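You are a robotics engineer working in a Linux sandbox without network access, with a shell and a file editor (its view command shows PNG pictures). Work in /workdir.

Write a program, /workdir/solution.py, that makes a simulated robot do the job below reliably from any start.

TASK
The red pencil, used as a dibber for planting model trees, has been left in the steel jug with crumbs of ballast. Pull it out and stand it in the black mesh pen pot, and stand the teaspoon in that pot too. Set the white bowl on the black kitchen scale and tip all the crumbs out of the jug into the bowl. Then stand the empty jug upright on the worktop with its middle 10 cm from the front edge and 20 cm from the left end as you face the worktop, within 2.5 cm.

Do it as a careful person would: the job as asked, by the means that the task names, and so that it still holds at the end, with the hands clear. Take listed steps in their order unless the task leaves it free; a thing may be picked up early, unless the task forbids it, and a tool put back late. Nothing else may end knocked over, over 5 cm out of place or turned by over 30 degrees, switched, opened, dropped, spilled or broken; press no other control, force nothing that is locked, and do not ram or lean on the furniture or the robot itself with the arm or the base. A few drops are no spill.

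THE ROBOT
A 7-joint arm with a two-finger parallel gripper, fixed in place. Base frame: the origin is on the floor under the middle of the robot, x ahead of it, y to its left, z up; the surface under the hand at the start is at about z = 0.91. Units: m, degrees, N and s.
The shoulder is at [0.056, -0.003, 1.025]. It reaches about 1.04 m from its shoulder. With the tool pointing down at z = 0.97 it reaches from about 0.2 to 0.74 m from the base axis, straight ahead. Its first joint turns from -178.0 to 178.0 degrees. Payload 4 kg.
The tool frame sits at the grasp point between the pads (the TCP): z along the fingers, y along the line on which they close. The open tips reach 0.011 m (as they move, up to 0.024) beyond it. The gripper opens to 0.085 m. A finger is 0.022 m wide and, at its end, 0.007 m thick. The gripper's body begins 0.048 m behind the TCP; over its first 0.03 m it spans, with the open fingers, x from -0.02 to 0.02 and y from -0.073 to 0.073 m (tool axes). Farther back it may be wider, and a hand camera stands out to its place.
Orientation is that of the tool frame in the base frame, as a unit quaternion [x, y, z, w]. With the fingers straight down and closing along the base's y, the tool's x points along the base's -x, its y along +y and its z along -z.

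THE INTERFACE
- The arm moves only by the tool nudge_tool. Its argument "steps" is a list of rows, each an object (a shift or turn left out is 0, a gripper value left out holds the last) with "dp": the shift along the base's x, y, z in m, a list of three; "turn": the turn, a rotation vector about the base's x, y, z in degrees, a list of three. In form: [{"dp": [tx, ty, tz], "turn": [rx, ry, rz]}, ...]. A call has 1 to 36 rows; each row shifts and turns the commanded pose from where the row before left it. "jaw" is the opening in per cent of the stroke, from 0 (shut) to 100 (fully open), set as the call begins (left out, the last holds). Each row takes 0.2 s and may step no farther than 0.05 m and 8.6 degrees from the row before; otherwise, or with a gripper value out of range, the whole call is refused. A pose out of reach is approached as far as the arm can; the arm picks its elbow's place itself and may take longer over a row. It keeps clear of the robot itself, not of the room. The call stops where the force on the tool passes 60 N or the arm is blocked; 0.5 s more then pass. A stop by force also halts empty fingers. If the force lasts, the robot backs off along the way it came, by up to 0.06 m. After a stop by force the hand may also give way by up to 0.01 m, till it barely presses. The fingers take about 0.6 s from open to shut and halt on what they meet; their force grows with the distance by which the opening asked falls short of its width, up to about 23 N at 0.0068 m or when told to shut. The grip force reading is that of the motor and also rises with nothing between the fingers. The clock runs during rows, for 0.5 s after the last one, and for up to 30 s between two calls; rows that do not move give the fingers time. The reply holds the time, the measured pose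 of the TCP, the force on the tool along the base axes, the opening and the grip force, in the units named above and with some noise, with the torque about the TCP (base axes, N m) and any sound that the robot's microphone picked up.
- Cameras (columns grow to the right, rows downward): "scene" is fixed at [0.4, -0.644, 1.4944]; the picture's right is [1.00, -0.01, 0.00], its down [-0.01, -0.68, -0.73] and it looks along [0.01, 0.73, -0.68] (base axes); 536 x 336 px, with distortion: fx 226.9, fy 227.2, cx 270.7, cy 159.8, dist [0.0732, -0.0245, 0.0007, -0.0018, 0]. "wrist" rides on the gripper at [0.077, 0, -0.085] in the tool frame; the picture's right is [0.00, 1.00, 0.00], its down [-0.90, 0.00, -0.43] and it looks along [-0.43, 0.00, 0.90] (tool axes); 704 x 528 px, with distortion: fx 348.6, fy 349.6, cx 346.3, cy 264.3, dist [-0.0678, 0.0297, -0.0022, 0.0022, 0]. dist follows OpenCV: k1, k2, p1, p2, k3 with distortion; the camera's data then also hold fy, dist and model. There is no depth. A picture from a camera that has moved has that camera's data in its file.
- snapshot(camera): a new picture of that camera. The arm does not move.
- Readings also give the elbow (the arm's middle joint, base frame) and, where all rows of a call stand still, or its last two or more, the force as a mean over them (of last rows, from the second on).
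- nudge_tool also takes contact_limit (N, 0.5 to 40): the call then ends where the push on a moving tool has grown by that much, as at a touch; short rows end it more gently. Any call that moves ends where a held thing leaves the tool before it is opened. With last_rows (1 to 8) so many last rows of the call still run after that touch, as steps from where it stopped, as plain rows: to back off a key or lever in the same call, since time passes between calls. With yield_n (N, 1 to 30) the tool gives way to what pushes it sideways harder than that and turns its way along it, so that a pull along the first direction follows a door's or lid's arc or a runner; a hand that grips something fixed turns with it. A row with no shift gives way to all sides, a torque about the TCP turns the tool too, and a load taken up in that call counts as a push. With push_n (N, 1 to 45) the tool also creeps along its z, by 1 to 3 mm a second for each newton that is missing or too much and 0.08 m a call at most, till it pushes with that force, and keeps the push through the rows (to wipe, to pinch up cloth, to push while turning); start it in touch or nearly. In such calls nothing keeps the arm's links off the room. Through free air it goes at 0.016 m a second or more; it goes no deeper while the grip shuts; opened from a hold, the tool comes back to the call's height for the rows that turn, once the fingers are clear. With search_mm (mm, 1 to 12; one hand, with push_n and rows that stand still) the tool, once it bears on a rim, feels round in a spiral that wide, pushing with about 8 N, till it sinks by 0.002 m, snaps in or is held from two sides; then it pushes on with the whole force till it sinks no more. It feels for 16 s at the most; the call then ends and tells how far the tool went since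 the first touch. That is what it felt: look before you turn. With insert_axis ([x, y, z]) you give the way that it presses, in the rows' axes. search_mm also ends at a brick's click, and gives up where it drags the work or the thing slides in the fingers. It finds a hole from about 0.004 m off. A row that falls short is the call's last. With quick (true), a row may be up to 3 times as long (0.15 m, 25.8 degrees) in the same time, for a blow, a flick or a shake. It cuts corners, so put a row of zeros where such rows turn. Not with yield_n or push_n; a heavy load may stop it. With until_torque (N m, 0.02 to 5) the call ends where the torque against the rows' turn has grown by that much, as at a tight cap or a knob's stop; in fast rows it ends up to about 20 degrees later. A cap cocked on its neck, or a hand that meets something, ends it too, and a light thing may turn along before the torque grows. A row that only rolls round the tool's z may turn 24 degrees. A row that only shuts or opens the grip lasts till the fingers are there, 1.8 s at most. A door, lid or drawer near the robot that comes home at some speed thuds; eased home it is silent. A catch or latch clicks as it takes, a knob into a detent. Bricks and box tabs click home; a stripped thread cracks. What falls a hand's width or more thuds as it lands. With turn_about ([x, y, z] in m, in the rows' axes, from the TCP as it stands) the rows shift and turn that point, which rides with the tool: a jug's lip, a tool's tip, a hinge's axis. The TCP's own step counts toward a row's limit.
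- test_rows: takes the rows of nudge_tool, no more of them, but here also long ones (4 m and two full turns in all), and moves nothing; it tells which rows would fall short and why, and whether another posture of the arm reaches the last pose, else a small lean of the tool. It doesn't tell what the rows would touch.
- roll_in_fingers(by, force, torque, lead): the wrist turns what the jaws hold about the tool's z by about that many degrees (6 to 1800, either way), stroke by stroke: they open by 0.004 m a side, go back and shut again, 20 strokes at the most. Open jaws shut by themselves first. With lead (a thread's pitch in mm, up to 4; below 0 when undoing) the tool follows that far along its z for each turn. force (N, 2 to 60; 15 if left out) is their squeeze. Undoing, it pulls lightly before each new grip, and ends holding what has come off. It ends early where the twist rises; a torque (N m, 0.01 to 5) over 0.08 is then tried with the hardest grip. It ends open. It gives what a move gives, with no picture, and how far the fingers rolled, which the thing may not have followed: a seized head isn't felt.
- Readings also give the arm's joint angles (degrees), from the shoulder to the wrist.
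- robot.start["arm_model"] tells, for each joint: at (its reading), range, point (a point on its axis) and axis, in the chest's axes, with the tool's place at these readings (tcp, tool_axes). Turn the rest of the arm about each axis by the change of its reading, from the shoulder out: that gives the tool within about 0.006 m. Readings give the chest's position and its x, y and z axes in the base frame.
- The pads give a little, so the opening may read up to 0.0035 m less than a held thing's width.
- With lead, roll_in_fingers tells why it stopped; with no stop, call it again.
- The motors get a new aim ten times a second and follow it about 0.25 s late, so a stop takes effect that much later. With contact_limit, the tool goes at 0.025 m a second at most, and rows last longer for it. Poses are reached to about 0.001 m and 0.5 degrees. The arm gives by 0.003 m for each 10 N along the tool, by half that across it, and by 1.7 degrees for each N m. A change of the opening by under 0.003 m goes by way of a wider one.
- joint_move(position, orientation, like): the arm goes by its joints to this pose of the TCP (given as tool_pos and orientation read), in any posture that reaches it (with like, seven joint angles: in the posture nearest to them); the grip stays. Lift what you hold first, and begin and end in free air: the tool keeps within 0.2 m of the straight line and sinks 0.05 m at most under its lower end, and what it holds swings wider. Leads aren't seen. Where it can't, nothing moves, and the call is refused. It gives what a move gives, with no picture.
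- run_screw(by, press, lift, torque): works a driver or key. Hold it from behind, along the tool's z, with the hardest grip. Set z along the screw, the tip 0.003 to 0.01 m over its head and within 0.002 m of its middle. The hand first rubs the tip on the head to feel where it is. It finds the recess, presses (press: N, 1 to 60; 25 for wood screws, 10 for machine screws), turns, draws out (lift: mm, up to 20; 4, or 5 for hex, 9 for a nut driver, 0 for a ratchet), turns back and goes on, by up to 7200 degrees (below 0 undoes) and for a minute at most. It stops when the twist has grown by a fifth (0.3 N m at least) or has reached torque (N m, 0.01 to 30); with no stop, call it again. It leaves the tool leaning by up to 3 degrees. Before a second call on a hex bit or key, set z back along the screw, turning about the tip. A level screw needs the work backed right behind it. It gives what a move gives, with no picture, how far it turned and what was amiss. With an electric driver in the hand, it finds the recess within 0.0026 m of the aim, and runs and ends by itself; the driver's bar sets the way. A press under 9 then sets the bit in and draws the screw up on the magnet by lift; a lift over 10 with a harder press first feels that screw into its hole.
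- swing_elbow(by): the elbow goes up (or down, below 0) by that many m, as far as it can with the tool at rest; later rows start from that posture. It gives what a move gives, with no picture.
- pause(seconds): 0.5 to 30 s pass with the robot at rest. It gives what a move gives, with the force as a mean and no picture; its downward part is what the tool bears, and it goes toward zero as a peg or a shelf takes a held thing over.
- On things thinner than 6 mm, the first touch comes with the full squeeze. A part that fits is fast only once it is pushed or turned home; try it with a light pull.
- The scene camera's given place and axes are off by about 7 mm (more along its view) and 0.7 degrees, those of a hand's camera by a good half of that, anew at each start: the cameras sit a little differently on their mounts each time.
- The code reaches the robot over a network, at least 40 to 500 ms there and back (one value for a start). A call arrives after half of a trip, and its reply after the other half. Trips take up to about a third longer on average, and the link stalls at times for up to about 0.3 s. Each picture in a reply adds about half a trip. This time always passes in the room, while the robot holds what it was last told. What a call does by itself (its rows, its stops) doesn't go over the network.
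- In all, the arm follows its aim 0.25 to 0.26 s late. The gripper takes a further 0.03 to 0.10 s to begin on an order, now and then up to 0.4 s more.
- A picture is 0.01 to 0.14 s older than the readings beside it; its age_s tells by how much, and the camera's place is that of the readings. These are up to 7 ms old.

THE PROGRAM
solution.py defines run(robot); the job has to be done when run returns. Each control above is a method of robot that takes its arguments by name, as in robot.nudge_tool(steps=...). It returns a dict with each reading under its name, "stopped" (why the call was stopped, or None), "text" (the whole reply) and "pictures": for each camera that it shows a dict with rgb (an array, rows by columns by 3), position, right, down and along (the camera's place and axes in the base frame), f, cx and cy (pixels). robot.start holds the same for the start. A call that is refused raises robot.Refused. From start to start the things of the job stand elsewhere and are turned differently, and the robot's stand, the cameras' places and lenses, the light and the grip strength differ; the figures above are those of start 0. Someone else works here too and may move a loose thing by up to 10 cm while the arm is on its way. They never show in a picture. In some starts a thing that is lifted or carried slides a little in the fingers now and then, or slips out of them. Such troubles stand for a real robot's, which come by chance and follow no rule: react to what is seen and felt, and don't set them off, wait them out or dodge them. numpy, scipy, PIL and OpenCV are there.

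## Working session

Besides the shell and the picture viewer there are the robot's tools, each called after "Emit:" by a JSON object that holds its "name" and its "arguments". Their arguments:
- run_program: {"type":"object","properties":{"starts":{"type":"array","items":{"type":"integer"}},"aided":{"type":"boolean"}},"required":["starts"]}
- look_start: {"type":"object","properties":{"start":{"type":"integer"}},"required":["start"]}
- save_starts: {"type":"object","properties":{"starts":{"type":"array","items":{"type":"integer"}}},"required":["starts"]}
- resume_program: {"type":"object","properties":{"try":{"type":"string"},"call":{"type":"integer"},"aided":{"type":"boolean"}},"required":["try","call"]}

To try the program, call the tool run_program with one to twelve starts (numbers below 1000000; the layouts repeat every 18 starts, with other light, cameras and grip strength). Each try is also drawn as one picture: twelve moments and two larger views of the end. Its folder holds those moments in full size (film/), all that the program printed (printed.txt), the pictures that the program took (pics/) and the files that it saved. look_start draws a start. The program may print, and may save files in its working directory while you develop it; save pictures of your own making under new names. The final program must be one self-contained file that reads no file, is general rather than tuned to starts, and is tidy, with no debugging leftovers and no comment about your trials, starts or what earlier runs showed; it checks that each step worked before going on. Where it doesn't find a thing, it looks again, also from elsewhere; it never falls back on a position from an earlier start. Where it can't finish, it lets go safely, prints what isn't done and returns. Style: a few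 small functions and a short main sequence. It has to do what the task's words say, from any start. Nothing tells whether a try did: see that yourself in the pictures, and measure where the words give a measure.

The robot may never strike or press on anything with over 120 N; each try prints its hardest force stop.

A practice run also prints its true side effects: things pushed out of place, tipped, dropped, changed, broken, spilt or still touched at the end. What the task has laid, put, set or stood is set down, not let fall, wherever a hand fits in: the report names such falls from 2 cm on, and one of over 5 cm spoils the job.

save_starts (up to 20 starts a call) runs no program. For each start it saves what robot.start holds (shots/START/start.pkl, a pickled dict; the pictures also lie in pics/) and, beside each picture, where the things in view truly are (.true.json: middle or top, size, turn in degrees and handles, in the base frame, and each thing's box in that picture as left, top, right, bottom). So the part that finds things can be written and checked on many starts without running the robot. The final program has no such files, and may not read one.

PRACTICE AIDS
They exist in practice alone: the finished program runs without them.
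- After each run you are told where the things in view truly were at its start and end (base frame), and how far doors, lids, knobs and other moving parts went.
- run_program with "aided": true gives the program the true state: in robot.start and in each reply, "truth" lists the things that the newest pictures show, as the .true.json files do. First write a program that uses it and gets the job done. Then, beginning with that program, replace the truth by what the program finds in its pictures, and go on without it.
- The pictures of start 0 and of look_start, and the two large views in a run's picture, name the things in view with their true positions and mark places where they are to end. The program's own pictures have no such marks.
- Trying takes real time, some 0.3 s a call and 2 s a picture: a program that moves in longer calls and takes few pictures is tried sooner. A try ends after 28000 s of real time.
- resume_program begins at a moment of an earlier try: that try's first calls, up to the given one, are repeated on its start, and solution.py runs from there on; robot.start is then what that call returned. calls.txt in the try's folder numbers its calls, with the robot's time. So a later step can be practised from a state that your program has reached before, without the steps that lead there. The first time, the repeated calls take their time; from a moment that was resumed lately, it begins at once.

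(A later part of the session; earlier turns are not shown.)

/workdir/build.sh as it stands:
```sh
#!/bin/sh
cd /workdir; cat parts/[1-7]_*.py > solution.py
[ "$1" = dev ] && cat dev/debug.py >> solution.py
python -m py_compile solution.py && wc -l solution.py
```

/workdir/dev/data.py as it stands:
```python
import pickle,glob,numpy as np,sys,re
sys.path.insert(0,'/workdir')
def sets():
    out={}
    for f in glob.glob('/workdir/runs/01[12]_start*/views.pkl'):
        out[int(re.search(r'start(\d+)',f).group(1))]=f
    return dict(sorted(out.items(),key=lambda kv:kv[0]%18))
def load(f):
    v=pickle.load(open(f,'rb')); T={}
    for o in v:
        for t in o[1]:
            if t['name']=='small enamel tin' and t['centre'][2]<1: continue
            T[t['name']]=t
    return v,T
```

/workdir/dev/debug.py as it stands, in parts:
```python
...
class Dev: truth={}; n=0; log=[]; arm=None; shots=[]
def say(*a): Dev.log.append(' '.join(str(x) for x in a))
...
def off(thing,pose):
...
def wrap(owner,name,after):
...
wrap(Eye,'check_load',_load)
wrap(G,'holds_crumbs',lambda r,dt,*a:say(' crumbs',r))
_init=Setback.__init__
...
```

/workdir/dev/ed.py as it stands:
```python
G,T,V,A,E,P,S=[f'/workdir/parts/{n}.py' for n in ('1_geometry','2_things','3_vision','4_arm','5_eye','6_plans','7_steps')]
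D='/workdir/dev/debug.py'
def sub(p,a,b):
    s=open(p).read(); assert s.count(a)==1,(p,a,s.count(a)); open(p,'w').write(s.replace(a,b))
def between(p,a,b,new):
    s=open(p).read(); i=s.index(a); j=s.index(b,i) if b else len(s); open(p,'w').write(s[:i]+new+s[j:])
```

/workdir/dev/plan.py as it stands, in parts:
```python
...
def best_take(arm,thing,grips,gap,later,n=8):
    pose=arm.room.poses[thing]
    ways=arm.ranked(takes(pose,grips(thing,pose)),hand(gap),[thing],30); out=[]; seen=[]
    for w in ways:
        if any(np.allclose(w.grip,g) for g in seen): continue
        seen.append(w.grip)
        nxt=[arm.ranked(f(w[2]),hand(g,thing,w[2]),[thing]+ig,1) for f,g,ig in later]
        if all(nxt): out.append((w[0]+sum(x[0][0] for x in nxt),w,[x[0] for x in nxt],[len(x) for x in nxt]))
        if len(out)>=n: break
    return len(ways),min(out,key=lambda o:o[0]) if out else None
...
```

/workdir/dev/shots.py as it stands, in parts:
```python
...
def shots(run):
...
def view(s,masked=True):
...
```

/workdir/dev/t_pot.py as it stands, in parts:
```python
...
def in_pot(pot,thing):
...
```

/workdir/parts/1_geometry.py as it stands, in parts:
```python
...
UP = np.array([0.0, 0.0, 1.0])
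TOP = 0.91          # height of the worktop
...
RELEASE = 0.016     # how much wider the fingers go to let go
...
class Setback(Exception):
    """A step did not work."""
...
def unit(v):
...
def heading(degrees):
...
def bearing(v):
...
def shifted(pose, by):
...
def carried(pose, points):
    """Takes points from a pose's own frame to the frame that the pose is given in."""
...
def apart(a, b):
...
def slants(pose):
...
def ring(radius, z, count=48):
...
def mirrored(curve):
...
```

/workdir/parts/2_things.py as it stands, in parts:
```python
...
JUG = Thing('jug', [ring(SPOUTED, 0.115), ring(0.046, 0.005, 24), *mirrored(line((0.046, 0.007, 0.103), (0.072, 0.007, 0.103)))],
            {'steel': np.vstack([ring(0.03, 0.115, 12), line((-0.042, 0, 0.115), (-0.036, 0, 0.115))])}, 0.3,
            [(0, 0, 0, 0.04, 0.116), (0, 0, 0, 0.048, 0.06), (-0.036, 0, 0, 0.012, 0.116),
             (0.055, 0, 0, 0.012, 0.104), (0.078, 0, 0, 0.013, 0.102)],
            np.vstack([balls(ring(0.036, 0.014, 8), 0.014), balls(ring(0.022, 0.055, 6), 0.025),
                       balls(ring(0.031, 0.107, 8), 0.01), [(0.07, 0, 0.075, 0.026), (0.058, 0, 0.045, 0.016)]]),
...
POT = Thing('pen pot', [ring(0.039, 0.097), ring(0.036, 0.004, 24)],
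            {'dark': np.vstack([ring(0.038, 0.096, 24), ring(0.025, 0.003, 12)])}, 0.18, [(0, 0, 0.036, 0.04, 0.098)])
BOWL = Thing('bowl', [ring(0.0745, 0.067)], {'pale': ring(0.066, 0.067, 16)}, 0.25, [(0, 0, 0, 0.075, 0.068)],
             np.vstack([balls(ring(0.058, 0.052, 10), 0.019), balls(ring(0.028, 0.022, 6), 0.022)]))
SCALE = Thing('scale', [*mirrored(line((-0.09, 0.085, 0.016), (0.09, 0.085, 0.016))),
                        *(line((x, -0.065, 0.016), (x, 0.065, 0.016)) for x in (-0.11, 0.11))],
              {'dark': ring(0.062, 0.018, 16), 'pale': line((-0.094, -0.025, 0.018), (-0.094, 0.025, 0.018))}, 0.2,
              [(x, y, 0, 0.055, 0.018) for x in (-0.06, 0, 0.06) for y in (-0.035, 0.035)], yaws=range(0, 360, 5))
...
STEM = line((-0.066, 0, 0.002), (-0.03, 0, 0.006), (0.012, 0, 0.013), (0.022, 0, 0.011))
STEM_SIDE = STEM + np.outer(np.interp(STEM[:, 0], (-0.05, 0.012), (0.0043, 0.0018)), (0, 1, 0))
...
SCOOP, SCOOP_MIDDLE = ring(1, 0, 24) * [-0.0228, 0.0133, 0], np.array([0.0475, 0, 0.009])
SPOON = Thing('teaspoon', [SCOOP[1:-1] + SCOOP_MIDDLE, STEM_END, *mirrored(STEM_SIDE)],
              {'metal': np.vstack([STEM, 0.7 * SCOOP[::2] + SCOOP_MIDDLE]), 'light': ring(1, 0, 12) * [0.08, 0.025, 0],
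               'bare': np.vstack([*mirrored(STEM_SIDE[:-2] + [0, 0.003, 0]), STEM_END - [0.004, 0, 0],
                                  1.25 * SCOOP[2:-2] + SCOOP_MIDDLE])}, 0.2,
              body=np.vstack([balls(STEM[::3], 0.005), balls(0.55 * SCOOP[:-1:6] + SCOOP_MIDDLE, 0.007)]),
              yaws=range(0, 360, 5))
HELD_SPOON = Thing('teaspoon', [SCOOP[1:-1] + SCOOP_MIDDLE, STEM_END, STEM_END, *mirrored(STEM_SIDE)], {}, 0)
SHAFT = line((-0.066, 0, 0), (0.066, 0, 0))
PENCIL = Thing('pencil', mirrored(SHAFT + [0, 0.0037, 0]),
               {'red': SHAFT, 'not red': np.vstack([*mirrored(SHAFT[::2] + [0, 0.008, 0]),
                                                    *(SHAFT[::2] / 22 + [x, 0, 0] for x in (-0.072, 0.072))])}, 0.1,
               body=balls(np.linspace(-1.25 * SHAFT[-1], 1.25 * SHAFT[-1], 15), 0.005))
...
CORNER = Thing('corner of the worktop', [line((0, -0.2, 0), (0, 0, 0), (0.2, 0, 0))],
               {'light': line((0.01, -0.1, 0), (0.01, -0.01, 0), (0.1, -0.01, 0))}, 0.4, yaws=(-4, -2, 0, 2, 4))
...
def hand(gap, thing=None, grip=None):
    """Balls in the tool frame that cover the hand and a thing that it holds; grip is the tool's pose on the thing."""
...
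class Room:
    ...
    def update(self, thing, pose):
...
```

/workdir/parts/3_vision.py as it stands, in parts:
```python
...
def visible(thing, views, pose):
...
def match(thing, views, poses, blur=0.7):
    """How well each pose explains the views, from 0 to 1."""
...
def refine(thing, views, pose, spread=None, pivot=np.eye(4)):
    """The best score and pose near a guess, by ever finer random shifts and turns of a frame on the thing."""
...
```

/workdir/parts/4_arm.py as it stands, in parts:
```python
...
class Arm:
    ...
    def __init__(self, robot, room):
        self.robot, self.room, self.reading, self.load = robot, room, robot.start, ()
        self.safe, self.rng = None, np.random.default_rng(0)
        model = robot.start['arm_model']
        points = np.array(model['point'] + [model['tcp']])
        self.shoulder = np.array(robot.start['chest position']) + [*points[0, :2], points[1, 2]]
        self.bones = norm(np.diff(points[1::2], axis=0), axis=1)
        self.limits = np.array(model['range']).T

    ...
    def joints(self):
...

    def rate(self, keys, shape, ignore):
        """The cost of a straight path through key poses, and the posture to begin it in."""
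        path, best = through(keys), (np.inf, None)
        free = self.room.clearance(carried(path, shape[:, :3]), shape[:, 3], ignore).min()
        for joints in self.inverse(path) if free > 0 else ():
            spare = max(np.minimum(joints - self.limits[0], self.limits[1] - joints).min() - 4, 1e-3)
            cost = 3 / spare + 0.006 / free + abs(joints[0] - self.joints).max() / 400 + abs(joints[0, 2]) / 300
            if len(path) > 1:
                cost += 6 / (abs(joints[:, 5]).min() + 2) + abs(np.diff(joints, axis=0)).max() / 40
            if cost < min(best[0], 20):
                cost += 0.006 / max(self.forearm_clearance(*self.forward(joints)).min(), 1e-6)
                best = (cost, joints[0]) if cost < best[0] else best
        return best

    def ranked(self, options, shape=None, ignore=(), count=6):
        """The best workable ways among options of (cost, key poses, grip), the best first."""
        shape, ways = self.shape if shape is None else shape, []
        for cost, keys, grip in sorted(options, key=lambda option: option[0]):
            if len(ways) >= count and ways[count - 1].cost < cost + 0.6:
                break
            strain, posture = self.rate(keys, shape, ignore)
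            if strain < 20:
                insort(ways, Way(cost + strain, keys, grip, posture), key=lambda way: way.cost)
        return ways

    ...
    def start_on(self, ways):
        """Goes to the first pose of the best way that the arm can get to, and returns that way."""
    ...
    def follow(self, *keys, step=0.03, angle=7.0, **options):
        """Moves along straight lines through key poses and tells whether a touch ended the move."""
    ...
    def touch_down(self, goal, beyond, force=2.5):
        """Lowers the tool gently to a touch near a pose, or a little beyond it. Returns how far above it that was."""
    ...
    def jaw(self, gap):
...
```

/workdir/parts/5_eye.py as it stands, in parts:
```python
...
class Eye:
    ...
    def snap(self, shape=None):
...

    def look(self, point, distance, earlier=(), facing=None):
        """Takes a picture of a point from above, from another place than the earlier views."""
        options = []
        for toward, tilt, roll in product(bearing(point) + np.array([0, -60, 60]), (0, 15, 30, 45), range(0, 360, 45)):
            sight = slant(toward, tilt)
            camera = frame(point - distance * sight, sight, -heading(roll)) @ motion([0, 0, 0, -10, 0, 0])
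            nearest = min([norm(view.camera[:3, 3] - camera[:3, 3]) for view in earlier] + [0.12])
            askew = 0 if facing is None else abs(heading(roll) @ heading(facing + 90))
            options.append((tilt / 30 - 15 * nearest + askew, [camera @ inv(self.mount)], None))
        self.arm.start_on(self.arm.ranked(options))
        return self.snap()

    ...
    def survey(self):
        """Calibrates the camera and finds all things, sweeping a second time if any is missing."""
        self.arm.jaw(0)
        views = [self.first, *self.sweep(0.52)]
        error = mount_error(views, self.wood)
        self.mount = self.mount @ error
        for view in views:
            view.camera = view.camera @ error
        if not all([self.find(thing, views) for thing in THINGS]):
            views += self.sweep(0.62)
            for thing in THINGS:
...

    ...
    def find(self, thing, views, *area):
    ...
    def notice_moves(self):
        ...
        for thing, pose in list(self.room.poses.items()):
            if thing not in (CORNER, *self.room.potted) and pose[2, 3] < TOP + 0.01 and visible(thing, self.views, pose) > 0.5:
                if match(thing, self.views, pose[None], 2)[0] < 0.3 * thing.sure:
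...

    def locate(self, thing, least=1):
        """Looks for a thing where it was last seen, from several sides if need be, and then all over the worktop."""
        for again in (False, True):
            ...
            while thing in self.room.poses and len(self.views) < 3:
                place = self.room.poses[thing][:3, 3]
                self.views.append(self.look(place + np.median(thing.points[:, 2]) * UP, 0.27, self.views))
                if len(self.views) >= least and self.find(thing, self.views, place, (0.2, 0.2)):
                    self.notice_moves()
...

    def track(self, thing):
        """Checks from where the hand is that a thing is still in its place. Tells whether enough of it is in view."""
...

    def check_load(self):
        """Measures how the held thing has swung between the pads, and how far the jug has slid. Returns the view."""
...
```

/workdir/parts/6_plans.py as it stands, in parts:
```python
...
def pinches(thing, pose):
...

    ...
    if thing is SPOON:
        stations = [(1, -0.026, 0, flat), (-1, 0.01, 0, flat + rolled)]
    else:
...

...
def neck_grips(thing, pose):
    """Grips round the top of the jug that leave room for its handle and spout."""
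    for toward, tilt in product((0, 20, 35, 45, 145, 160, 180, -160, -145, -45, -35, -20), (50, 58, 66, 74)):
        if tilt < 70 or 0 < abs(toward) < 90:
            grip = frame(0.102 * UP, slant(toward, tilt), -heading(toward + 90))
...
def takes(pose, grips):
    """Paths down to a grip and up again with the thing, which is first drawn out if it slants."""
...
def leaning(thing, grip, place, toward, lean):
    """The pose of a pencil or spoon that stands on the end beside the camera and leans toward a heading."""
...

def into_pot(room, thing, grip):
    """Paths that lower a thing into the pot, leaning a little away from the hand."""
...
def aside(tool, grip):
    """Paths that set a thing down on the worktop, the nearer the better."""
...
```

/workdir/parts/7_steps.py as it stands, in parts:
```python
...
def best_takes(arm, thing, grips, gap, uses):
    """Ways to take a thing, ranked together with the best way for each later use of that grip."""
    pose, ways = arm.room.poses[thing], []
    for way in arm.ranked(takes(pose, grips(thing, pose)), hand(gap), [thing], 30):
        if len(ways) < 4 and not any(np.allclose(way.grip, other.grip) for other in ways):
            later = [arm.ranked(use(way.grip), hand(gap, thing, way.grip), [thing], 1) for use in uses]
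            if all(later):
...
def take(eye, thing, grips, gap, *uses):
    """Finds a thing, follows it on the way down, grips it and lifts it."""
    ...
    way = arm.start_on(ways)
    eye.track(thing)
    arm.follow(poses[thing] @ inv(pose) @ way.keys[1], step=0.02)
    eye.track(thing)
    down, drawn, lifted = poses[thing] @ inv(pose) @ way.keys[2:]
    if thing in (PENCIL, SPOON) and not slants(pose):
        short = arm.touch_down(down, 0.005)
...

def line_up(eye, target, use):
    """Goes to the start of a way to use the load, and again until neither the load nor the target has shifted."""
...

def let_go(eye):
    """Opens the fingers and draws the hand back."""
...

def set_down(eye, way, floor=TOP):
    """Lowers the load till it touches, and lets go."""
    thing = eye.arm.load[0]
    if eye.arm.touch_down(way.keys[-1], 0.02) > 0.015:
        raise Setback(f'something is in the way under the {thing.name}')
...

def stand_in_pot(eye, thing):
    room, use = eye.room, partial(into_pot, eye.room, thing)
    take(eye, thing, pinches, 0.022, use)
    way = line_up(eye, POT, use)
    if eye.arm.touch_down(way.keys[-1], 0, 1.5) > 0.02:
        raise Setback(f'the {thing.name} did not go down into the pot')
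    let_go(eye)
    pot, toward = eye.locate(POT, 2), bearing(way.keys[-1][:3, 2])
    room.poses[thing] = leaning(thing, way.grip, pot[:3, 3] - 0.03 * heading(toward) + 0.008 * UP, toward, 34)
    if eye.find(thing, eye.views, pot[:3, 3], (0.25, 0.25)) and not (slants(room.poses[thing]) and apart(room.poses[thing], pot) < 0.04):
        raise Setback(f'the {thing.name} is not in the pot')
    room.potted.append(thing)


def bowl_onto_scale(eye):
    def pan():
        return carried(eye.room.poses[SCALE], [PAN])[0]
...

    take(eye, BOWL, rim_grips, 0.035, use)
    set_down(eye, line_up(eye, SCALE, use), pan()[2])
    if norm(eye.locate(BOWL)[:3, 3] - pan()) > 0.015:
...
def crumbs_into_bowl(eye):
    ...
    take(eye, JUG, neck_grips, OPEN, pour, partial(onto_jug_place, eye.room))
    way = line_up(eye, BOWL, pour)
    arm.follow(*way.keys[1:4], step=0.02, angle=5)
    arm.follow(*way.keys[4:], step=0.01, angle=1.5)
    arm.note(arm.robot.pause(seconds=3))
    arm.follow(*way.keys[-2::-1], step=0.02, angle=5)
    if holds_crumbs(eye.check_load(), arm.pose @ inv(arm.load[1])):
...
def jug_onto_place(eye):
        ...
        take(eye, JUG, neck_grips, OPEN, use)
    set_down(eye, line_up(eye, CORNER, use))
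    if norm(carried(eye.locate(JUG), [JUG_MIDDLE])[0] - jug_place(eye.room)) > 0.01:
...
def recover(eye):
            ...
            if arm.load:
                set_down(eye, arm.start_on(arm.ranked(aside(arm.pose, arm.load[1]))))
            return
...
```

View /tmp/a.png

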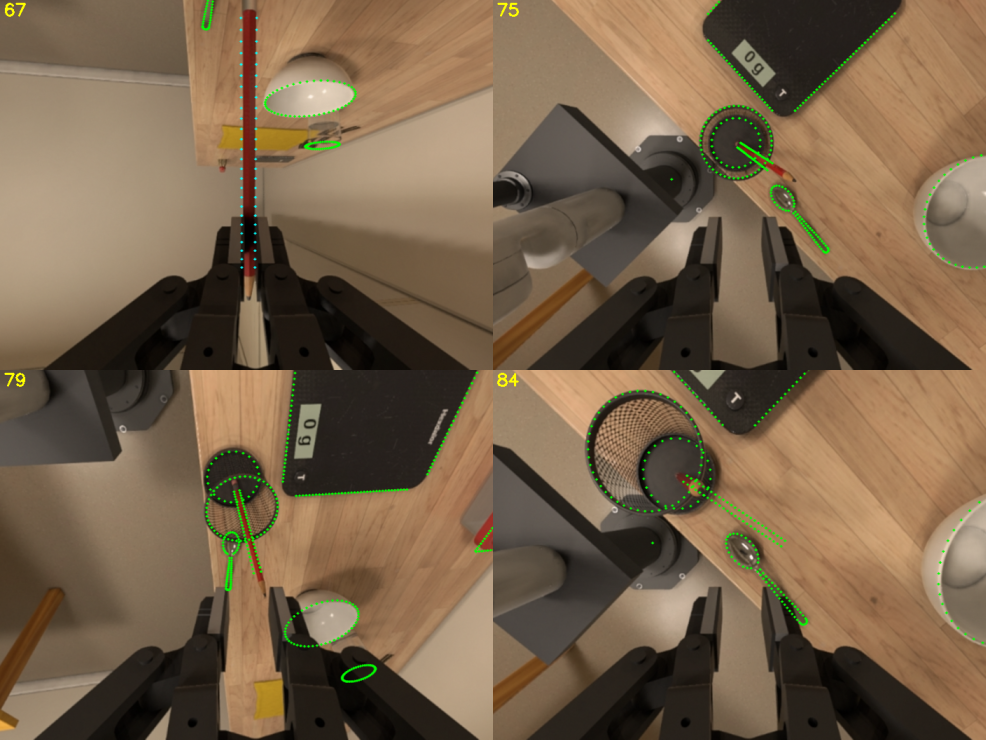

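```bash
cd /workdir/dev && python - <<'E'
from ed import *
# looking
sub(E,"def look(self, point, distance, earlier=(), facing=None):","def look(self, point, distance, earlier=(), facing=None, across=np.eye(3)):")
sub(E,'"""Takes a picture of a point from above, from another place than the earlier views."""','"""Takes a picture of a point from above, away from the earlier views along the axes across."""')
sub(E,"norm(view.camera[:3, 3] - camera[:3, 3]) for view","norm((view.camera - camera)[:3, 3] @ across) for view")
sub(E,'''                place = self.room.poses[thing][:3, 3]
                self.views.append(self.look(place + np.median(thing.points[:, 2]) * UP, 0.27, self.views))
''','''                place, axes = self.room.poses[thing][:3, 3], self.room.poses[thing][:3, :3]
                self.views.append(self.look(place + np.median(thing.points[:, 2]) * UP, 0.27, self.views,
                                            across=axes[:, 1] if thing is PENCIL else axes))
''')
sub(E,"thing not in (CORNER, *self.room.potted) and pose[2, 3]","thing not in (CORNER, SCALE) and pose[2, 3]")
between(E,"    def track(self","    def check_load",'''    def would_see(self, thing, tool):
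        """The part of a thing that the camera would show past the hand and its load."""
        rays = carried(inv(tool @ self.mount) @ self.room.poses[thing], thing.points)
        shape = self.arm.shape
        centres = carried(inv(self.mount), shape[:, :3])
        hidden = (norm(np.cross(unit(rays)[:, None], centres), axis=-1) < shape[:, 3]) & (centres[:, 2] > 1.2 * shape[:, 3])
        return np.mean((abs(rays[:, :2]) < [0.95, 0.72] * rays[:, 2:]).all(1) & ~hidden.any(1))

    def track(self, thing):
        """Checks from where the hand is where a thing is now, and returns how far that is from where it was."""
        views, pose = [self.snap()], self.room.poses[thing]
        part = visible(thing, views, pose)
        if part > 0.3:
            seen = refine(thing, views + self.views * bool(slants(pose)), pose)[1]
            if match(thing, views, seen[None])[0] > (0.35 if thing is SPOON else 0.6) * thing.sure * part:
                self.room.update(thing, seen)
            elif thing is PENCIL or not self.find(thing, views, pose[:3, 3], (0.15, 0.15)):
                raise Setback(f'the {thing.name} is no longer where it was')
        return apart(self.room.poses[thing], pose)

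''')
# moving
sub(A,"def rate(self, keys, shape, ignore):","def rate(self, keys, shape, ignore, origin):")
sub(A,"abs(joints[0] - self.joints).max() / 400 + abs(joints[0, 2]) / 300\n            if len(path) > 1:\n","abs(joints[0] - origin).max() / 400 + abs(joints[0, 2]) / 300\n            cost += 2 * (origin[5] * joints[0, 5] < 0) * (len(shape) > len(hand(0)))\n            if len(path) > 1:\n")
sub(A,"def ranked(self, options, shape=None, ignore=(), count=6):","def ranked(self, options, shape=None, ignore=(), count=6, origin=None):")
sub(A,"self.rate(keys, shape, ignore)","self.rate(keys, shape, ignore, self.joints if origin is None else origin)")
# plans
sub(P,"(-1, 0.01, 0, flat + rolled)","(-1, 0.006, 0, flat + rolled)")
sub(P,"def into_pot(room",'''def in_pot(thing, grip, pot):
    """Poses of a thing that stands on the pot's floor and leans on its rim."""
    feet = np.vstack([ring(radius, 0.008, count)[1:] for radius, count in ((0.031, 20), (0.016, 10), (0, 1))])
    rises = [(foot, unit(rest - foot)) for foot, rest in product(feet, ring(0.034, 0.097)[1:])]
    return np.array([leaning(thing, grip, pot + foot, bearing(rise), np.degrees(np.arccos(rise[2]))) for foot, rise in rises])


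def into_pot(room''')
# steps
sub(S,"[thing], 1) for use in uses]","[thing], 1, way.posture) for use in uses]")
sub(S,'''    eye.track(thing)
    arm.follow(poses[thing] @ inv(pose) @ way.keys[1], step=0.02)
    eye.track(thing)
''','''    for key in way.keys[:2]:
        arm.follow(poses[thing] @ inv(pose) @ key, step=0.02)
        if eye.track(thing) > 0.02:
            raise Setback(f'the {thing.name} has been moved')
''')
between(S,"def line_up","def let_go",'''def vantages(eye, ways, targets):
    """The same ways, begun a little back or aside if the targets are better seen from there."""
    for way, back, side in product(ways, (0, 0.07, 0.13), (0, -0.07, 0.07)):
        toward = bearing(way.keys[0][:3, 2])
        tool = shifted(way.keys[0], side * heading(toward + 90) - back * heading(toward))
        blind = any(eye.would_see(target, tool) < 0.5 for target in targets)
        yield way.cost + 5 * np.hypot(back, side) + 3 * blind, [tool, *way.keys], way.grip


def line_up(eye, use, *targets):
    """Goes to the start of a way to use the load, and anew if the load or a target has shifted. Returns its keys."""
    arm = eye.arm
    for _ in range(4):
        thing, grip = arm.load
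        shape = hand(arm.gap + RELEASE, thing, grip)
        keys = arm.start_on(arm.ranked(vantages(eye, arm.ranked(use(grip), shape), targets), shape)).keys
        eye.check_load()
        if all([eye.track(target) < 0.004 for target in targets]) and arm.load[1] is grip:
            arm.follow(keys[1], step=0.02)
            arm.safe = keys[1]
            return keys[1:]
    raise Setback(f'the {thing.name} could not be lined up')


''')
sub(S,"def set_down(eye, way, floor=TOP):","def set_down(eye, keys, floor=TOP):")
sub(S,"touch_down(way.keys[-1], 0.02)","touch_down(keys[-1], 0.02)")
between(S,"def stand_in_pot","def bowl_onto_scale",'''def stand_in_pot(eye, thing):
    arm, use = eye.arm, partial(into_pot, eye.room, thing)
    eye.locate(POT)
    take(eye, thing, pinches, 0.022, use)
    keys, grip = line_up(eye, use, POT), arm.load[1]
    if arm.touch_down(keys[-1], 0, 1.5) > 0.02 or eye.track(POT) > 0.02:
        raise Setback(f'the {thing.name} did not go down into the pot')
    let_go(eye)
    model, poses = HELD_SPOON if thing is SPOON else thing, in_pot(thing, grip, eye.locate(POT, 2)[:3, 3])
    score, eye.room.poses[thing] = refine(model, eye.views, poses[match(model, eye.views, poses, 2).argmax()])
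    if score < 0.3 and (eye.find(thing, eye.views) or score < 0.1):
        raise Setback(f'the {thing.name} is not in the pot')
    eye.room.potted.append(thing)


''')
sub(S,"    take(eye, BOWL, rim_grips, 0.035, use)\n","    eye.locate(SCALE)\n    take(eye, BOWL, rim_grips, 0.035, use)\n")
sub(S,"line_up(eye, SCALE, use)","line_up(eye, use, SCALE)")
sub(S,'''    way = line_up(eye, BOWL, pour)
    arm.follow(*way.keys[1:4], step=0.02, angle=5)
    arm.follow(*way.keys[4:], step=0.01, angle=1.5)
''','''    keys = line_up(eye, pour, BOWL)
    arm.follow(*keys[1:4], step=0.02, angle=5)
    arm.follow(*keys[4:], step=0.01, angle=1.5)
''')
sub(S,"*way.keys[-2::-1]","*keys[-2::-1]")
sub(S,"line_up(eye, CORNER, use)","line_up(eye, use)")
sub(S,"arm.ranked(aside(arm.pose, arm.load[1]))))","arm.ranked(aside(arm.pose, arm.load[1]))).keys)")
sub(D,"wrap(G,'holds_crumbs'","wrap(G,'refine',lambda r,dt,th,v,p,*a:slants(p) and len(v)==2 and Dev.n==getattr(Dev,'potn',0) and say(f' inpot {r[0]:.2f}',off(th,r[1])))\nwrap(G,'in_pot',lambda *a:setattr(Dev,'potn',Dev.n))\nwrap(G,'holds_crumbs'")
s=open('plan.py').read().replace("[thing]+ig,1)","[thing]+ig,1,w.posture)"); open('plan.py','w').write(s)
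E
cd ..; ./build.sh dev
```

```text
1073 solution.py
```

Emit:
{"name": "run_program", "arguments": {"starts": [15,10], "aided": true}}

```text
start 15: the program ran to its end; ended at 571 s after 270 calls; force stops 0; side effects: none; picture: runs/025_start15/film.png
truly, at the start (base frame, m): pencil middle [0.617, 0.299, 0.914], turned -131.0 degrees; pen pot middle [0.371, -0.109, 0.959], turned 110.0 degrees; teaspoon middle [0.36, -0.262, 0.917], turned 86.0 degrees; mixing bowl middle [0.531, -0.392, 0.944], turned 83.0 degrees; kitchen scale pan top [0.566, -0.05, 0.928], turned -90.0 degrees; ballast jug middle [0.612, 0.132, 0.968], turned -40.0 degrees; hobby cupboard worktop top [0.638, -0.6, 0.91], turned -90.0 degrees; kitchen scale tare button middle [0.462, -0.105, 0.929], slid to -0.0 (shut 0.0, open 0.002); kitchen scale middle [0.548, -0.05, 0.919], turned -90.0 degrees
truly, at the end (base frame, m): pencil middle [0.378, -0.123, 0.986], turned -71.0 degrees; pen pot middle [0.371, -0.108, 0.959], turned 110.0 degrees; teaspoon middle [0.363, -0.135, 0.982], turned 115.0 degrees; mixing bowl middle [0.57, -0.048, 0.962], turned 104.0 degrees; kitchen scale pan top [0.566, -0.05, 0.928], turned -90.0 degrees; ballast jug middle [0.608, 0.163, 0.968], turned -18.0 degrees; small enamel tin middle [0.57, 0.348, 1.018], turned -180.0 degrees; small enamel tin middle [0.57, 0.348, 0.946], turned -180.0 degrees; kitchen scale middle [0.548, -0.05, 0.919], turned -90.0 degrees; top left hobby cupboard drawer middle [0.575, 0.171, 0.778], slid to 0.0 (shut 0.0, open 0.475); lid middle [0.818, -0.15, 0.969], turned -90.0 degrees; spares box middle [0.818, -0.15, 0.94], turned -90.0 degrees
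truly, parts that move: kitchen scale tare button slides from 0 (shut) to 2 (open) mm: -0 at the start, -0 to -0 on the way, -0 at the end; top left hobby cupboard drawer slides from 0 (shut) to 475 (open) mm: 0 at the start, 0 to 0 on the way, 0 at the end; second left hobby cupboard drawer slides from 0 (shut) to 475 (open) mm: 0 at the start, 0 to 0 on the way, 0 at the end; left hobby cupboard cupboard door turns from 0 (shut) to 94 (open) degrees: 0 at the start, 0 to 0 on the way, 0 at the end
Setback: the bowl has been moved.
Setback: the fingers did not get round the jug.
Setback: the fingers did not get round the jug.
Setback: the fingers did not get round the jug.
Setback: the fingers did not get round the jug.
Setback: the fingers did not get round the jug.
Setback: the jug slipped out of the fingers.
Not done: tip the crumbs into the bowl; stand the jug on its place
calls 270 real 483s cpu 112s

start 10: the program ran to its end; ended at 387 s after 197 calls; force stops 0; side effects: none; picture: runs/025_start10/film.png
truly, at the start (base frame, m): pencil middle [0.634, 0.271, 0.986], turned -79.0 degrees; pen pot middle [0.444, 0.172, 0.959], turned 35.0 degrees; teaspoon middle [0.409, -0.248, 0.917], turned -100.0 degrees; mixing bowl middle [0.565, -0.197, 0.944], turned -158.0 degrees; kitchen scale pan top [0.616, 0.0, 0.928], turned -90.0 degrees; ballast jug middle [0.653, 0.253, 0.968], turned -40.0 degrees; kitchen scale tare button middle [0.512, -0.055, 0.929], slid to -0.0 (shut 0.0, open 0.002)
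truly, at the end (base frame, m): pencil middle [0.444, 0.188, 0.985], turned -102.0 degrees; pen pot middle [0.444, 0.172, 0.959], turned 35.0 degrees; teaspoon middle [0.461, 0.191, 0.98], turned -77.0 degrees; mixing bowl middle [0.618, 0.001, 0.962], turned -138.0 degrees; kitchen scale pan top [0.616, 0.0, 0.928], turned -90.0 degrees; ballast jug middle [0.487, 0.343, 0.968], turned -41.0 degrees; small enamel tin middle [0.62, 0.398, 1.018], turned 180.0 degrees; small enamel tin middle [0.62, 0.398, 0.946], turned 180.0 degrees; kitchen scale middle [0.598, 0.0, 0.919], turned -90.0 degrees; kitchen scale tare button middle [0.512, -0.055, 0.929], slid to -0.0 (shut 0.0, open 0.002)
truly, parts that move: kitchen scale tare button slides from 0 (shut) to 2 (open) mm: -0 at the start, -0 to -0 on the way, -0 at the end
All done.
calls 197 real 388s cpu 77s
```

```bash
cd /workdir && grep -h "inpot\|touch #\|track.*pot\|track.*bowl" runs/025_start15/log.txt | cut -c1-110; sed -n '/search jug n1/,$p' runs/025_start15/log.txt | cut -c1-130 | grep -v "^  held\|^ jaw" | head -22; echo; sed -n '/search jug n1/,$p' runs/025_start10/log.txt | cut -c1-130 | grep -v "^  held\|^ jaw"; cd dev;  export OMP_NUM_THREADS=1; python - <<'E'
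from shots import *
S=shots('025_start15'); print(list(S)[-22:])
E
```

```text
 touch #47 0.3 [-0.6 -0.2 -1.2] [22 33 -1.2 83 -8.0 50 31]
 track #61 pen pot 0.27 vis 0.67 err[0.3 -1.3 0.0] yaw 0/110 slope 0 tilt 0/0 z[0.91, 1.008]
 touch #64 5.3 [0.7 -0.1 0.4] [27 7.5 3.8 123 53 75 50]
 track #66 pen pot 0.16 vis 0.71 err[-1.2 -1.8 0.0] yaw 0/110 slope 0 tilt 0/0 z[0.91, 1.008]
 inpot 0.72 err[0.5 -0.8 0.6] yaw -71/-71 slope 54 tilt 54/104 z[0.913, 1.059]
 touch #98 0.2 [-0.3 0.1 0.3] [-79 48 -39 76 2.3 88 130]
 track #109 pen pot 0.18 vis 0.65 err[-0.5 -1.5 0.0] yaw 0/110 slope 0 tilt 0/0 z[0.91, 1.008]
 touch #112 -0.3 [-0.2 -0.2 -0.6] [22 17 2.3 113 42 83 43]
 track #114 pen pot 0.19 vis 0.75 err[-0.3 -4.6 0.0] yaw 0/110 slope 0 tilt 0/0 z[0.91, 1.008]
 inpot 0.44 err[8.5 23 -18] yaw 114/115 slope 52 tilt 52/79 z[0.91, 1.053]
 track #136 bowl 0.51 vis 0.92 err[-0.4 0.4 0.0] yaw 0/83 slope 0 tilt 0/0 z[0.91, 0.978]
 track #139 bowl 0.26 vis 0.52 err[2.0 2.7 0.0] yaw 0/83 slope 0 tilt 0/0 z[0.91, 0.978]
 track #152 bowl 0.51 vis 0.92 err[1.5 1.1 0.0] yaw 0/83 slope 0 tilt 0/0 z[0.91, 0.978]
 track #155 bowl 0.34 vis 0.79 err[-0.7 0.1 0.0] yaw 0/83 slope 0 tilt 0/0 z[0.91, 0.978]
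 touch #169 -4.2 [0.4 -0.2 -3.0] [-26 18 -1.5 102 -24 53 -12]
 search jug n1 0.51 [596 145 910] err[0.4 -0.7 0.0] yaw -40/-40 slope 0 tilt 0/0 z[0.91, 1.026]
 go #182 t374 n4 c3.6 [577 160 1130] -40/66 [50 25 2.0 94 69 77 -115]
 track #185 jug 0.40 vis 1.00 err[0.2 -1.1 0.0] yaw -40/-40 slope 0 tilt 0/0 z[0.91, 1.026]
 track #188 jug 0.37 vis 1.00 err[0.4 -1.2 0.0] yaw -40/-40 slope 0 tilt 0/0 z[0.91, 1.026]
   stop 189 nudge_tool stopped in row 10: touch F [-1.3 0.5 0.0]
SETBACK 189 the fingers did not get round the jug
 go #192 t394 n9 c-1.1 [543 142 1189] -0/15 [18 16 -1.6 63 5.7 86 -19]
 search jug n1 0.52 [597 145 910] err[0.6 0.3 0.0] yaw -40/-40 slope 0 tilt 0/0 z[0.91, 1.026]
 go #197 t409 n4 c3.6 [577 161 1130] -40/66 [49 25 0.7 93 69 78 -116]
 track #200 jug 0.41 vis 1.00 err[1.0 -0.4 0.0] yaw -40/-40 slope 0 tilt 0/0 z[0.91, 1.026]
 track #203 jug 0.34 vis 1.00 err[0.9 -0.6 0.0] yaw -40/-40 slope 0 tilt 0/0 z[0.91, 1.026]
   stop 204 nudge_tool stopped in row 10: touch F [0.3 -0.8 -0.4]
SETBACK 204 the fingers did not get round the jug
 go #207 t428 n9 c-1.1 [542 141 1189] -0/16 [18 16 -2.9 64 6.3 86 -20]
 search jug n1 0.50 [598 144 910] err[0.9 -0.7 0.0] yaw -40/-40 slope 0 tilt 0/0 z[0.91, 1.026]
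 go #212 t444 n4 c3.6 [579 159 1130] -40/66 [49 25 1.4 94 69 77 -116]
 track #215 jug 0.42 vis 1.00 err[0.6 -0.8 0.0] yaw -40/-40 slope 0 tilt 0/0 z[0.91, 1.026]
 track #218 jug 0.37 vis 1.00 err[0.8 -1.0 0.0] yaw -40/-40 slope 0 tilt 0/0 z[0.91, 1.026]
   stop 219 nudge_tool stopped in row 10: touch F [-0.2 -0.5 0.9]
SETBACK 219 the fingers did not get round the jug
 go #222 t463 n9 c-1.1 [544 140 1189] -1/15 [18 16 -2.3 63 6.0 86 -20]
 search jug n1 0.51 [598 144 910] err[0.8 -0.8 0.0] yaw -40/-40 slope 0 tilt 0/0 z[0.91, 1.026]

 search jug n1 0.51 [637 266 910] err[0.3 -0.5 0.0] yaw -39/-40 slope 0 tilt 0/0 z[0.91, 1.026]
 go #157 t311 n4 c4.5 [644 242 1129] 106/66 [-11 59 -32 34 -39 99 92]
 track #160 jug 0.40 vis 0.96 err[0.2 0.4 0.0] yaw -40/-40 slope 0 tilt 0/0 z[0.91, 1.026]
 track #163 jug 0.33 vis 0.98 err[-0.4 -0.2 0.0] yaw -40/-40 slope 0 tilt 0/0 z[0.91, 1.026]
 load #168 jug 0.10 gap 77.7 grip [0.0 0.0 102] 145/66 err[-0.1 0.6 0.3] yaw -40/-40 slope 0 tilt 0/0 z[0.949, 1.067]
 go #170 t332 n17 c5.1 [455 -37 1148] 32/65 [-49 -3.2 0.9 125 -72 71 111]
 load #172 jug 0.11 gap 77.7 grip [0.0 0.0 102] 145/66 err[-0.2 0.0 1.8] yaw -115/-115 slope 2 tilt 5/5 z[1.037, 1.167]
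 track #174 bowl 0.29 vis 0.58 err[1.4 0.3 0.0] yaw 0/-138 slope 0 tilt 0/0 z[0.928, 0.996]
 load #181 jug 0.15 gap 76.9 grip [-4.5 3.1 113] 145/54 err[0.6 1.1 -0.6] yaw -115/-117 slope 12 tilt 12/12 z[1.017, 1.163]
 crumbs False
 go #183 t366 n16 c1.3 [470 360 1065] 105/54 [12 30 -2.3 87 -56 74 112]
 load #185 jug 0.23 gap 76.9 grip [-8.7 6.1 122] 145/48 err[1.1 -0.1 -0.4] yaw -40/-41 slope 5 tilt 6/6 z[0.932, 1.065]
 go #186 t371 n12 c1.1 [468 365 1073] 105/48 [16 28 -0.8 84 -50 74 105]
 load #188 jug 0.17 gap 76.9 grip [-8.7 6.1 122] 145/48 err[1.0 -0.5 1.8] yaw -40/-42 slope 0 tilt 0/2 z[0.946, 1.069]
   stop 191 nudge_tool stopped in row 8: touch F [0.4 0.4 0.0]
 touch #191 1.0 [0.4 0.4 0.0] [16 30 -1.8 87 -51 70 110]
 go #195 t386 n9 c-1.4 [473 302 1195] 90/15 [29 23 2.3 52 -14 98 60]
 search jug n1 0.45 [471 357 910] err[0.2 -0.2 0.0] yaw -41/-41 slope 0 tilt 0/0 z[0.91, 1.026]
[164, 166, 175, 179, 185, 188, 194, 200, 203, 209, 215, 218, 224, 230, 233, 239, 245, 248, 254, 260, 263, 268]
```

```bash
cd /workdir/dev && python - <<'E'
from ed import *
sub(P,'''product((0, 20, 35, 45, 145, 160, 180, -160, -145, -45, -35, -20), (50, 58, 66, 74)):
        if tilt < 70 or 0 < abs(toward) < 90:''','''product((27, 36, 45, 145, 160, 180, -160, -145, -45, -36, -27), (50, 58, 66, 74)):
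        if tilt < 70 or 30 < abs(toward) < 90:''')
sub(T,"*mirrored(STEM_SIDE)], {}, 0)","*mirrored(STEM_SIDE)],\n                   {'not red': STEM}, 0)")
sub(A,"self.safe, self.rng = None, np.random.default_rng(0)","self.safe, self.tried, self.rng = None, [], np.random.default_rng(0)")
sub(S,'''ranked together with the best way for each later use of that grip."""
    pose, ways = arm.room.poses[thing], []
    for way in arm.ranked(takes(pose, grips(thing, pose)), hand(gap), [thing], 30):
''','''ranked together with the best way for each later use. Grips tried before rank lower."""
    pose, ways = arm.room.poses[thing], []
    grips = [(cost + sum(abs(stance - old).max() < 0.01 for old in arm.tried), grip, stance) for cost, grip, stance in grips(thing, pose)]
    for way in arm.ranked(takes(pose, grips), hand(gap), [thing], 30):
''')
sub(S,"    arm.jaw(0)\n    if thing is JUG","    arm.jaw(0)\n    if thing is JUG")
sub(S,"    if thing in (PENCIL, SPOON) and not slants(pose):","    arm.tried.append(inv(pose) @ way.keys[2])\n    if thing in (PENCIL, SPOON) and not slants(pose):")
E
export OMP_NUM_THREADS=1; python plan.py | grep "^   " | cut -c5-150; cd ..; ./build.sh dev
```

```text
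 jug n22 c0.7 f59 x19 g27/66 t-13/66 r8 > n14 c2.4 -57/99 turn75 n10 c0.6 -13/66  9s
 jug n20 c1.1 f24 x19 g27/66 t-13/66 r8 > n22 c2.8 57/99 turn-75 n4 c0.6 -33/66  8s
 jug n16 c1.5 f8 x17 g36/66 t-4/66 r8 > n7 c2.9 -33/99 turn-75 n6 c0.7 -24/66  8s
 jug n35 c1.0 f31 x-17 g145/66 t105/66 r8 > n16 c2.6 87/99 turn-75 n8 c1.0 125/66  11s
 jug n20 c1.0 f34 x19 g27/66 t-13/66 r8 > n25 c2.9 57/99 turn-75 n8 c0.6 -13/66  12s
 jug n22 c1.0 f44 x19 g27/66 t-13/66 r8 > n22 c2.5 -72/99 turn75 n7 c0.7 -33/66  8s
 jug n26 c0.8 f48 x-17 g145/66 t105/66 r8 > n13 c2.6 87/99 turn-75 n8 c0.9 105/66  11s
 jug n20 c1.2 f27 x17 g36/66 t-4/66 r8 > n17 c2.7 33/99 turn75 n9 c0.7 -24/66  9s
 jug n27 c1.3 f12 x-17 g145/66 t105/66 r8 > n32 c2.5 72/99 turn-75 n10 c0.7 105/66  8s
 jug n30 c0.9 f46 x-17 g145/66 t105/66 r8 > n13 c2.6 87/99 turn-75 n8 c0.7 125/66  8s
 jug n24 c0.9 f59 x-17 g145/66 t105/66 r8 > n30 c2.6 57/99 turn-75 n9 c0.8 125/66  8s
 jug n22 c0.9 f32 x19 g27/66 t-13/66 r8 > n16 c2.8 57/99 turn-75 n8 c0.6 -33/66  9s
 jug n31 c0.8 f68 x-17 g145/66 t105/66 r8 > n16 c2.6 87/99 turn-75 n10 c0.7 125/66  12s
 jug n18 c1.1 f21 x17 g36/66 t-4/66 r8 > n13 c2.7 33/99 turn75 n11 c0.7 -24/66  10s
 jug n20 c0.9 f30 x17 g36/66 t-4/66 r8 > n15 c2.6 -33/99 turn-75 n10 c0.6 -24/66  9s
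 jug n36 c0.9 f61 x19 g27/66 t-13/66 r8 > n11 c2.4 -72/99 turn75 n9 c0.7 -33/66  12s
 jug n27 c1.1 f25 x19 g27/66 t-13/66 r8 > n8 c2.9 87/99 turn-75 n5 c0.6 -13/66  8s
 jug n38 c0.9 f49 x-17 g145/66 t105/66 r8 > n18 c2.4 57/99 turn-75 n10 c0.7 105/66  11s
1076 solution.py
```

Emit:
{"name": "run_program", "arguments": {"starts": [8,12], "aided": true}}

```text
start 8: the program ran to its end; ended at 306 s after 165 calls; force stops 0; side effects: none; picture: runs/026_start8/film.png
truly, at the start (base frame, m): pencil middle [0.717, 0.348, 0.914], turned -131.0 degrees; pen pot middle [0.491, 0.196, 0.959], turned 3.0 degrees; teaspoon middle [0.538, -0.391, 0.917], turned -22.0 degrees; mixing bowl middle [0.637, -0.211, 0.944], turned -66.0 degrees; kitchen scale pan top [0.666, 0.0, 0.928], turned -90.0 degrees; ballast jug middle [0.633, 0.235, 0.968], turned -40.0 degrees; hobby cupboard worktop top [0.738, -0.55, 0.91], turned -90.0 degrees; kitchen scale tare button middle [0.562, -0.055, 0.929], slid to -0.0 (shut 0.0, open 0.002); kitchen scale middle [0.648, 0.0, 0.919], turned -90.0 degrees
truly, at the end (base frame, m): pencil middle [0.717, 0.348, 0.914], turned -131.0 degrees; pen pot middle [0.491, 0.196, 0.959], turned 3.0 degrees; mixing bowl middle [0.637, -0.211, 0.944], turned -66.0 degrees; kitchen scale pan top [0.666, 0.0, 0.928], turned -90.0 degrees; ballast jug middle [0.633, 0.235, 0.968], turned -40.0 degrees; small enamel tin middle [0.67, 0.398, 1.018], turned 180.0 degrees; small enamel tin middle [0.67, 0.398, 0.946], turned 180.0 degrees; top left hobby cupboard drawer middle [0.675, 0.221, 0.778], slid to 0.0 (shut 0.0, open 0.475); kitchen scale middle [0.648, 0.0, 0.919], turned -90.0 degrees; second left hobby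 cupboard drawer middle [0.675, 0.221, 0.634], slid to 0.0 (shut 0.0, open 0.475)
truly, parts that move: kitchen scale tare button slides from 0 (shut) to 2 (open) mm: -0 at the start, -0 to -0 on the way, -0 at the end; top left hobby cupboard drawer slides from 0 (shut) to 475 (open) mm: 0 at the start, 0 to 0 on the way, 0 at the end; second left hobby cupboard drawer slides from 0 (shut) to 475 (open) mm: 0 at the start, 0 to 0 on the way, 0 at the end
Setback: the fingers did not get round the pencil.
Setback: the fingers did not get round the pencil.
Setback: the fingers did not get round the pencil.
Setback: the fingers did not get round the pencil.
Setback: the fingers did not get round the pencil.
Setback: the fingers did not get round the pencil.
Not done: stand the pencil in the pen pot; stand the teaspoon in the pen pot; set the bowl on the scale; tip the crumbs into the bowl; stand the jug on its place
calls 165 real 259s cpu 63s

start 12: the program ran to its end; ended at 409 s after 197 calls; force stops 0; side effects: none; picture: runs/026_start12/film.png
truly, at the start (base frame, m): pencil middle [0.572, 0.34, 1.051], turned -91.0 degrees; pen pot middle [0.37, 0.028, 0.959], turned -106.0 degrees; mixing bowl middle [0.493, -0.427, 0.944], turned -89.0 degrees; kitchen scale pan top [0.566, 0.0, 0.928], turned -90.0 degrees; ballast jug middle [0.623, 0.258, 0.968], turned -40.0 degrees; kitchen scale tare button middle [0.462, -0.055, 0.929], slid to -0.0 (shut 0.0, open 0.002); kitchen scale middle [0.548, 0.0, 0.919], turned -90.0 degrees; small enamel tin middle [0.57, 0.398, 1.018], turned 180.0 degrees
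truly, at the end (base frame, m): pencil middle [0.361, 0.015, 0.987], turned -97.0 degrees; pen pot middle [0.374, 0.029, 0.959], turned -107.0 degrees; teaspoon middle [0.381, 0.026, 0.974], turned -103.0 degrees; mixing bowl middle [0.572, 0.0, 0.962], turned -29.0 degrees; ballast jug middle [0.436, 0.341, 0.968], turned -40.0 degrees; hobby cupboard worktop top [0.638, -0.55, 0.91], turned -90.0 degrees; small enamel tin middle [0.57, 0.398, 1.018], turned -180.0 degrees; small enamel tin middle [0.57, 0.398, 0.946], turned -180.0 degrees; kitchen scale middle [0.548, 0.0, 0.919], turned -90.0 degrees
truly, parts that move: kitchen scale tare button slides from 0 (shut) to 2 (open) mm: -0 at the start, -0 to -0 on the way, -0 at the end; top left hobby cupboard drawer slides from 0 (shut) to 475 (open) mm: 0 at the start, 0 to 0 on the way, 0 at the end; second left hobby cupboard drawer slides from 0 (shut) to 475 (open) mm: 0 at the start, 0 to 0 on the way, 0 at the end
All done.
calls 197 real 401s cpu 87s
```

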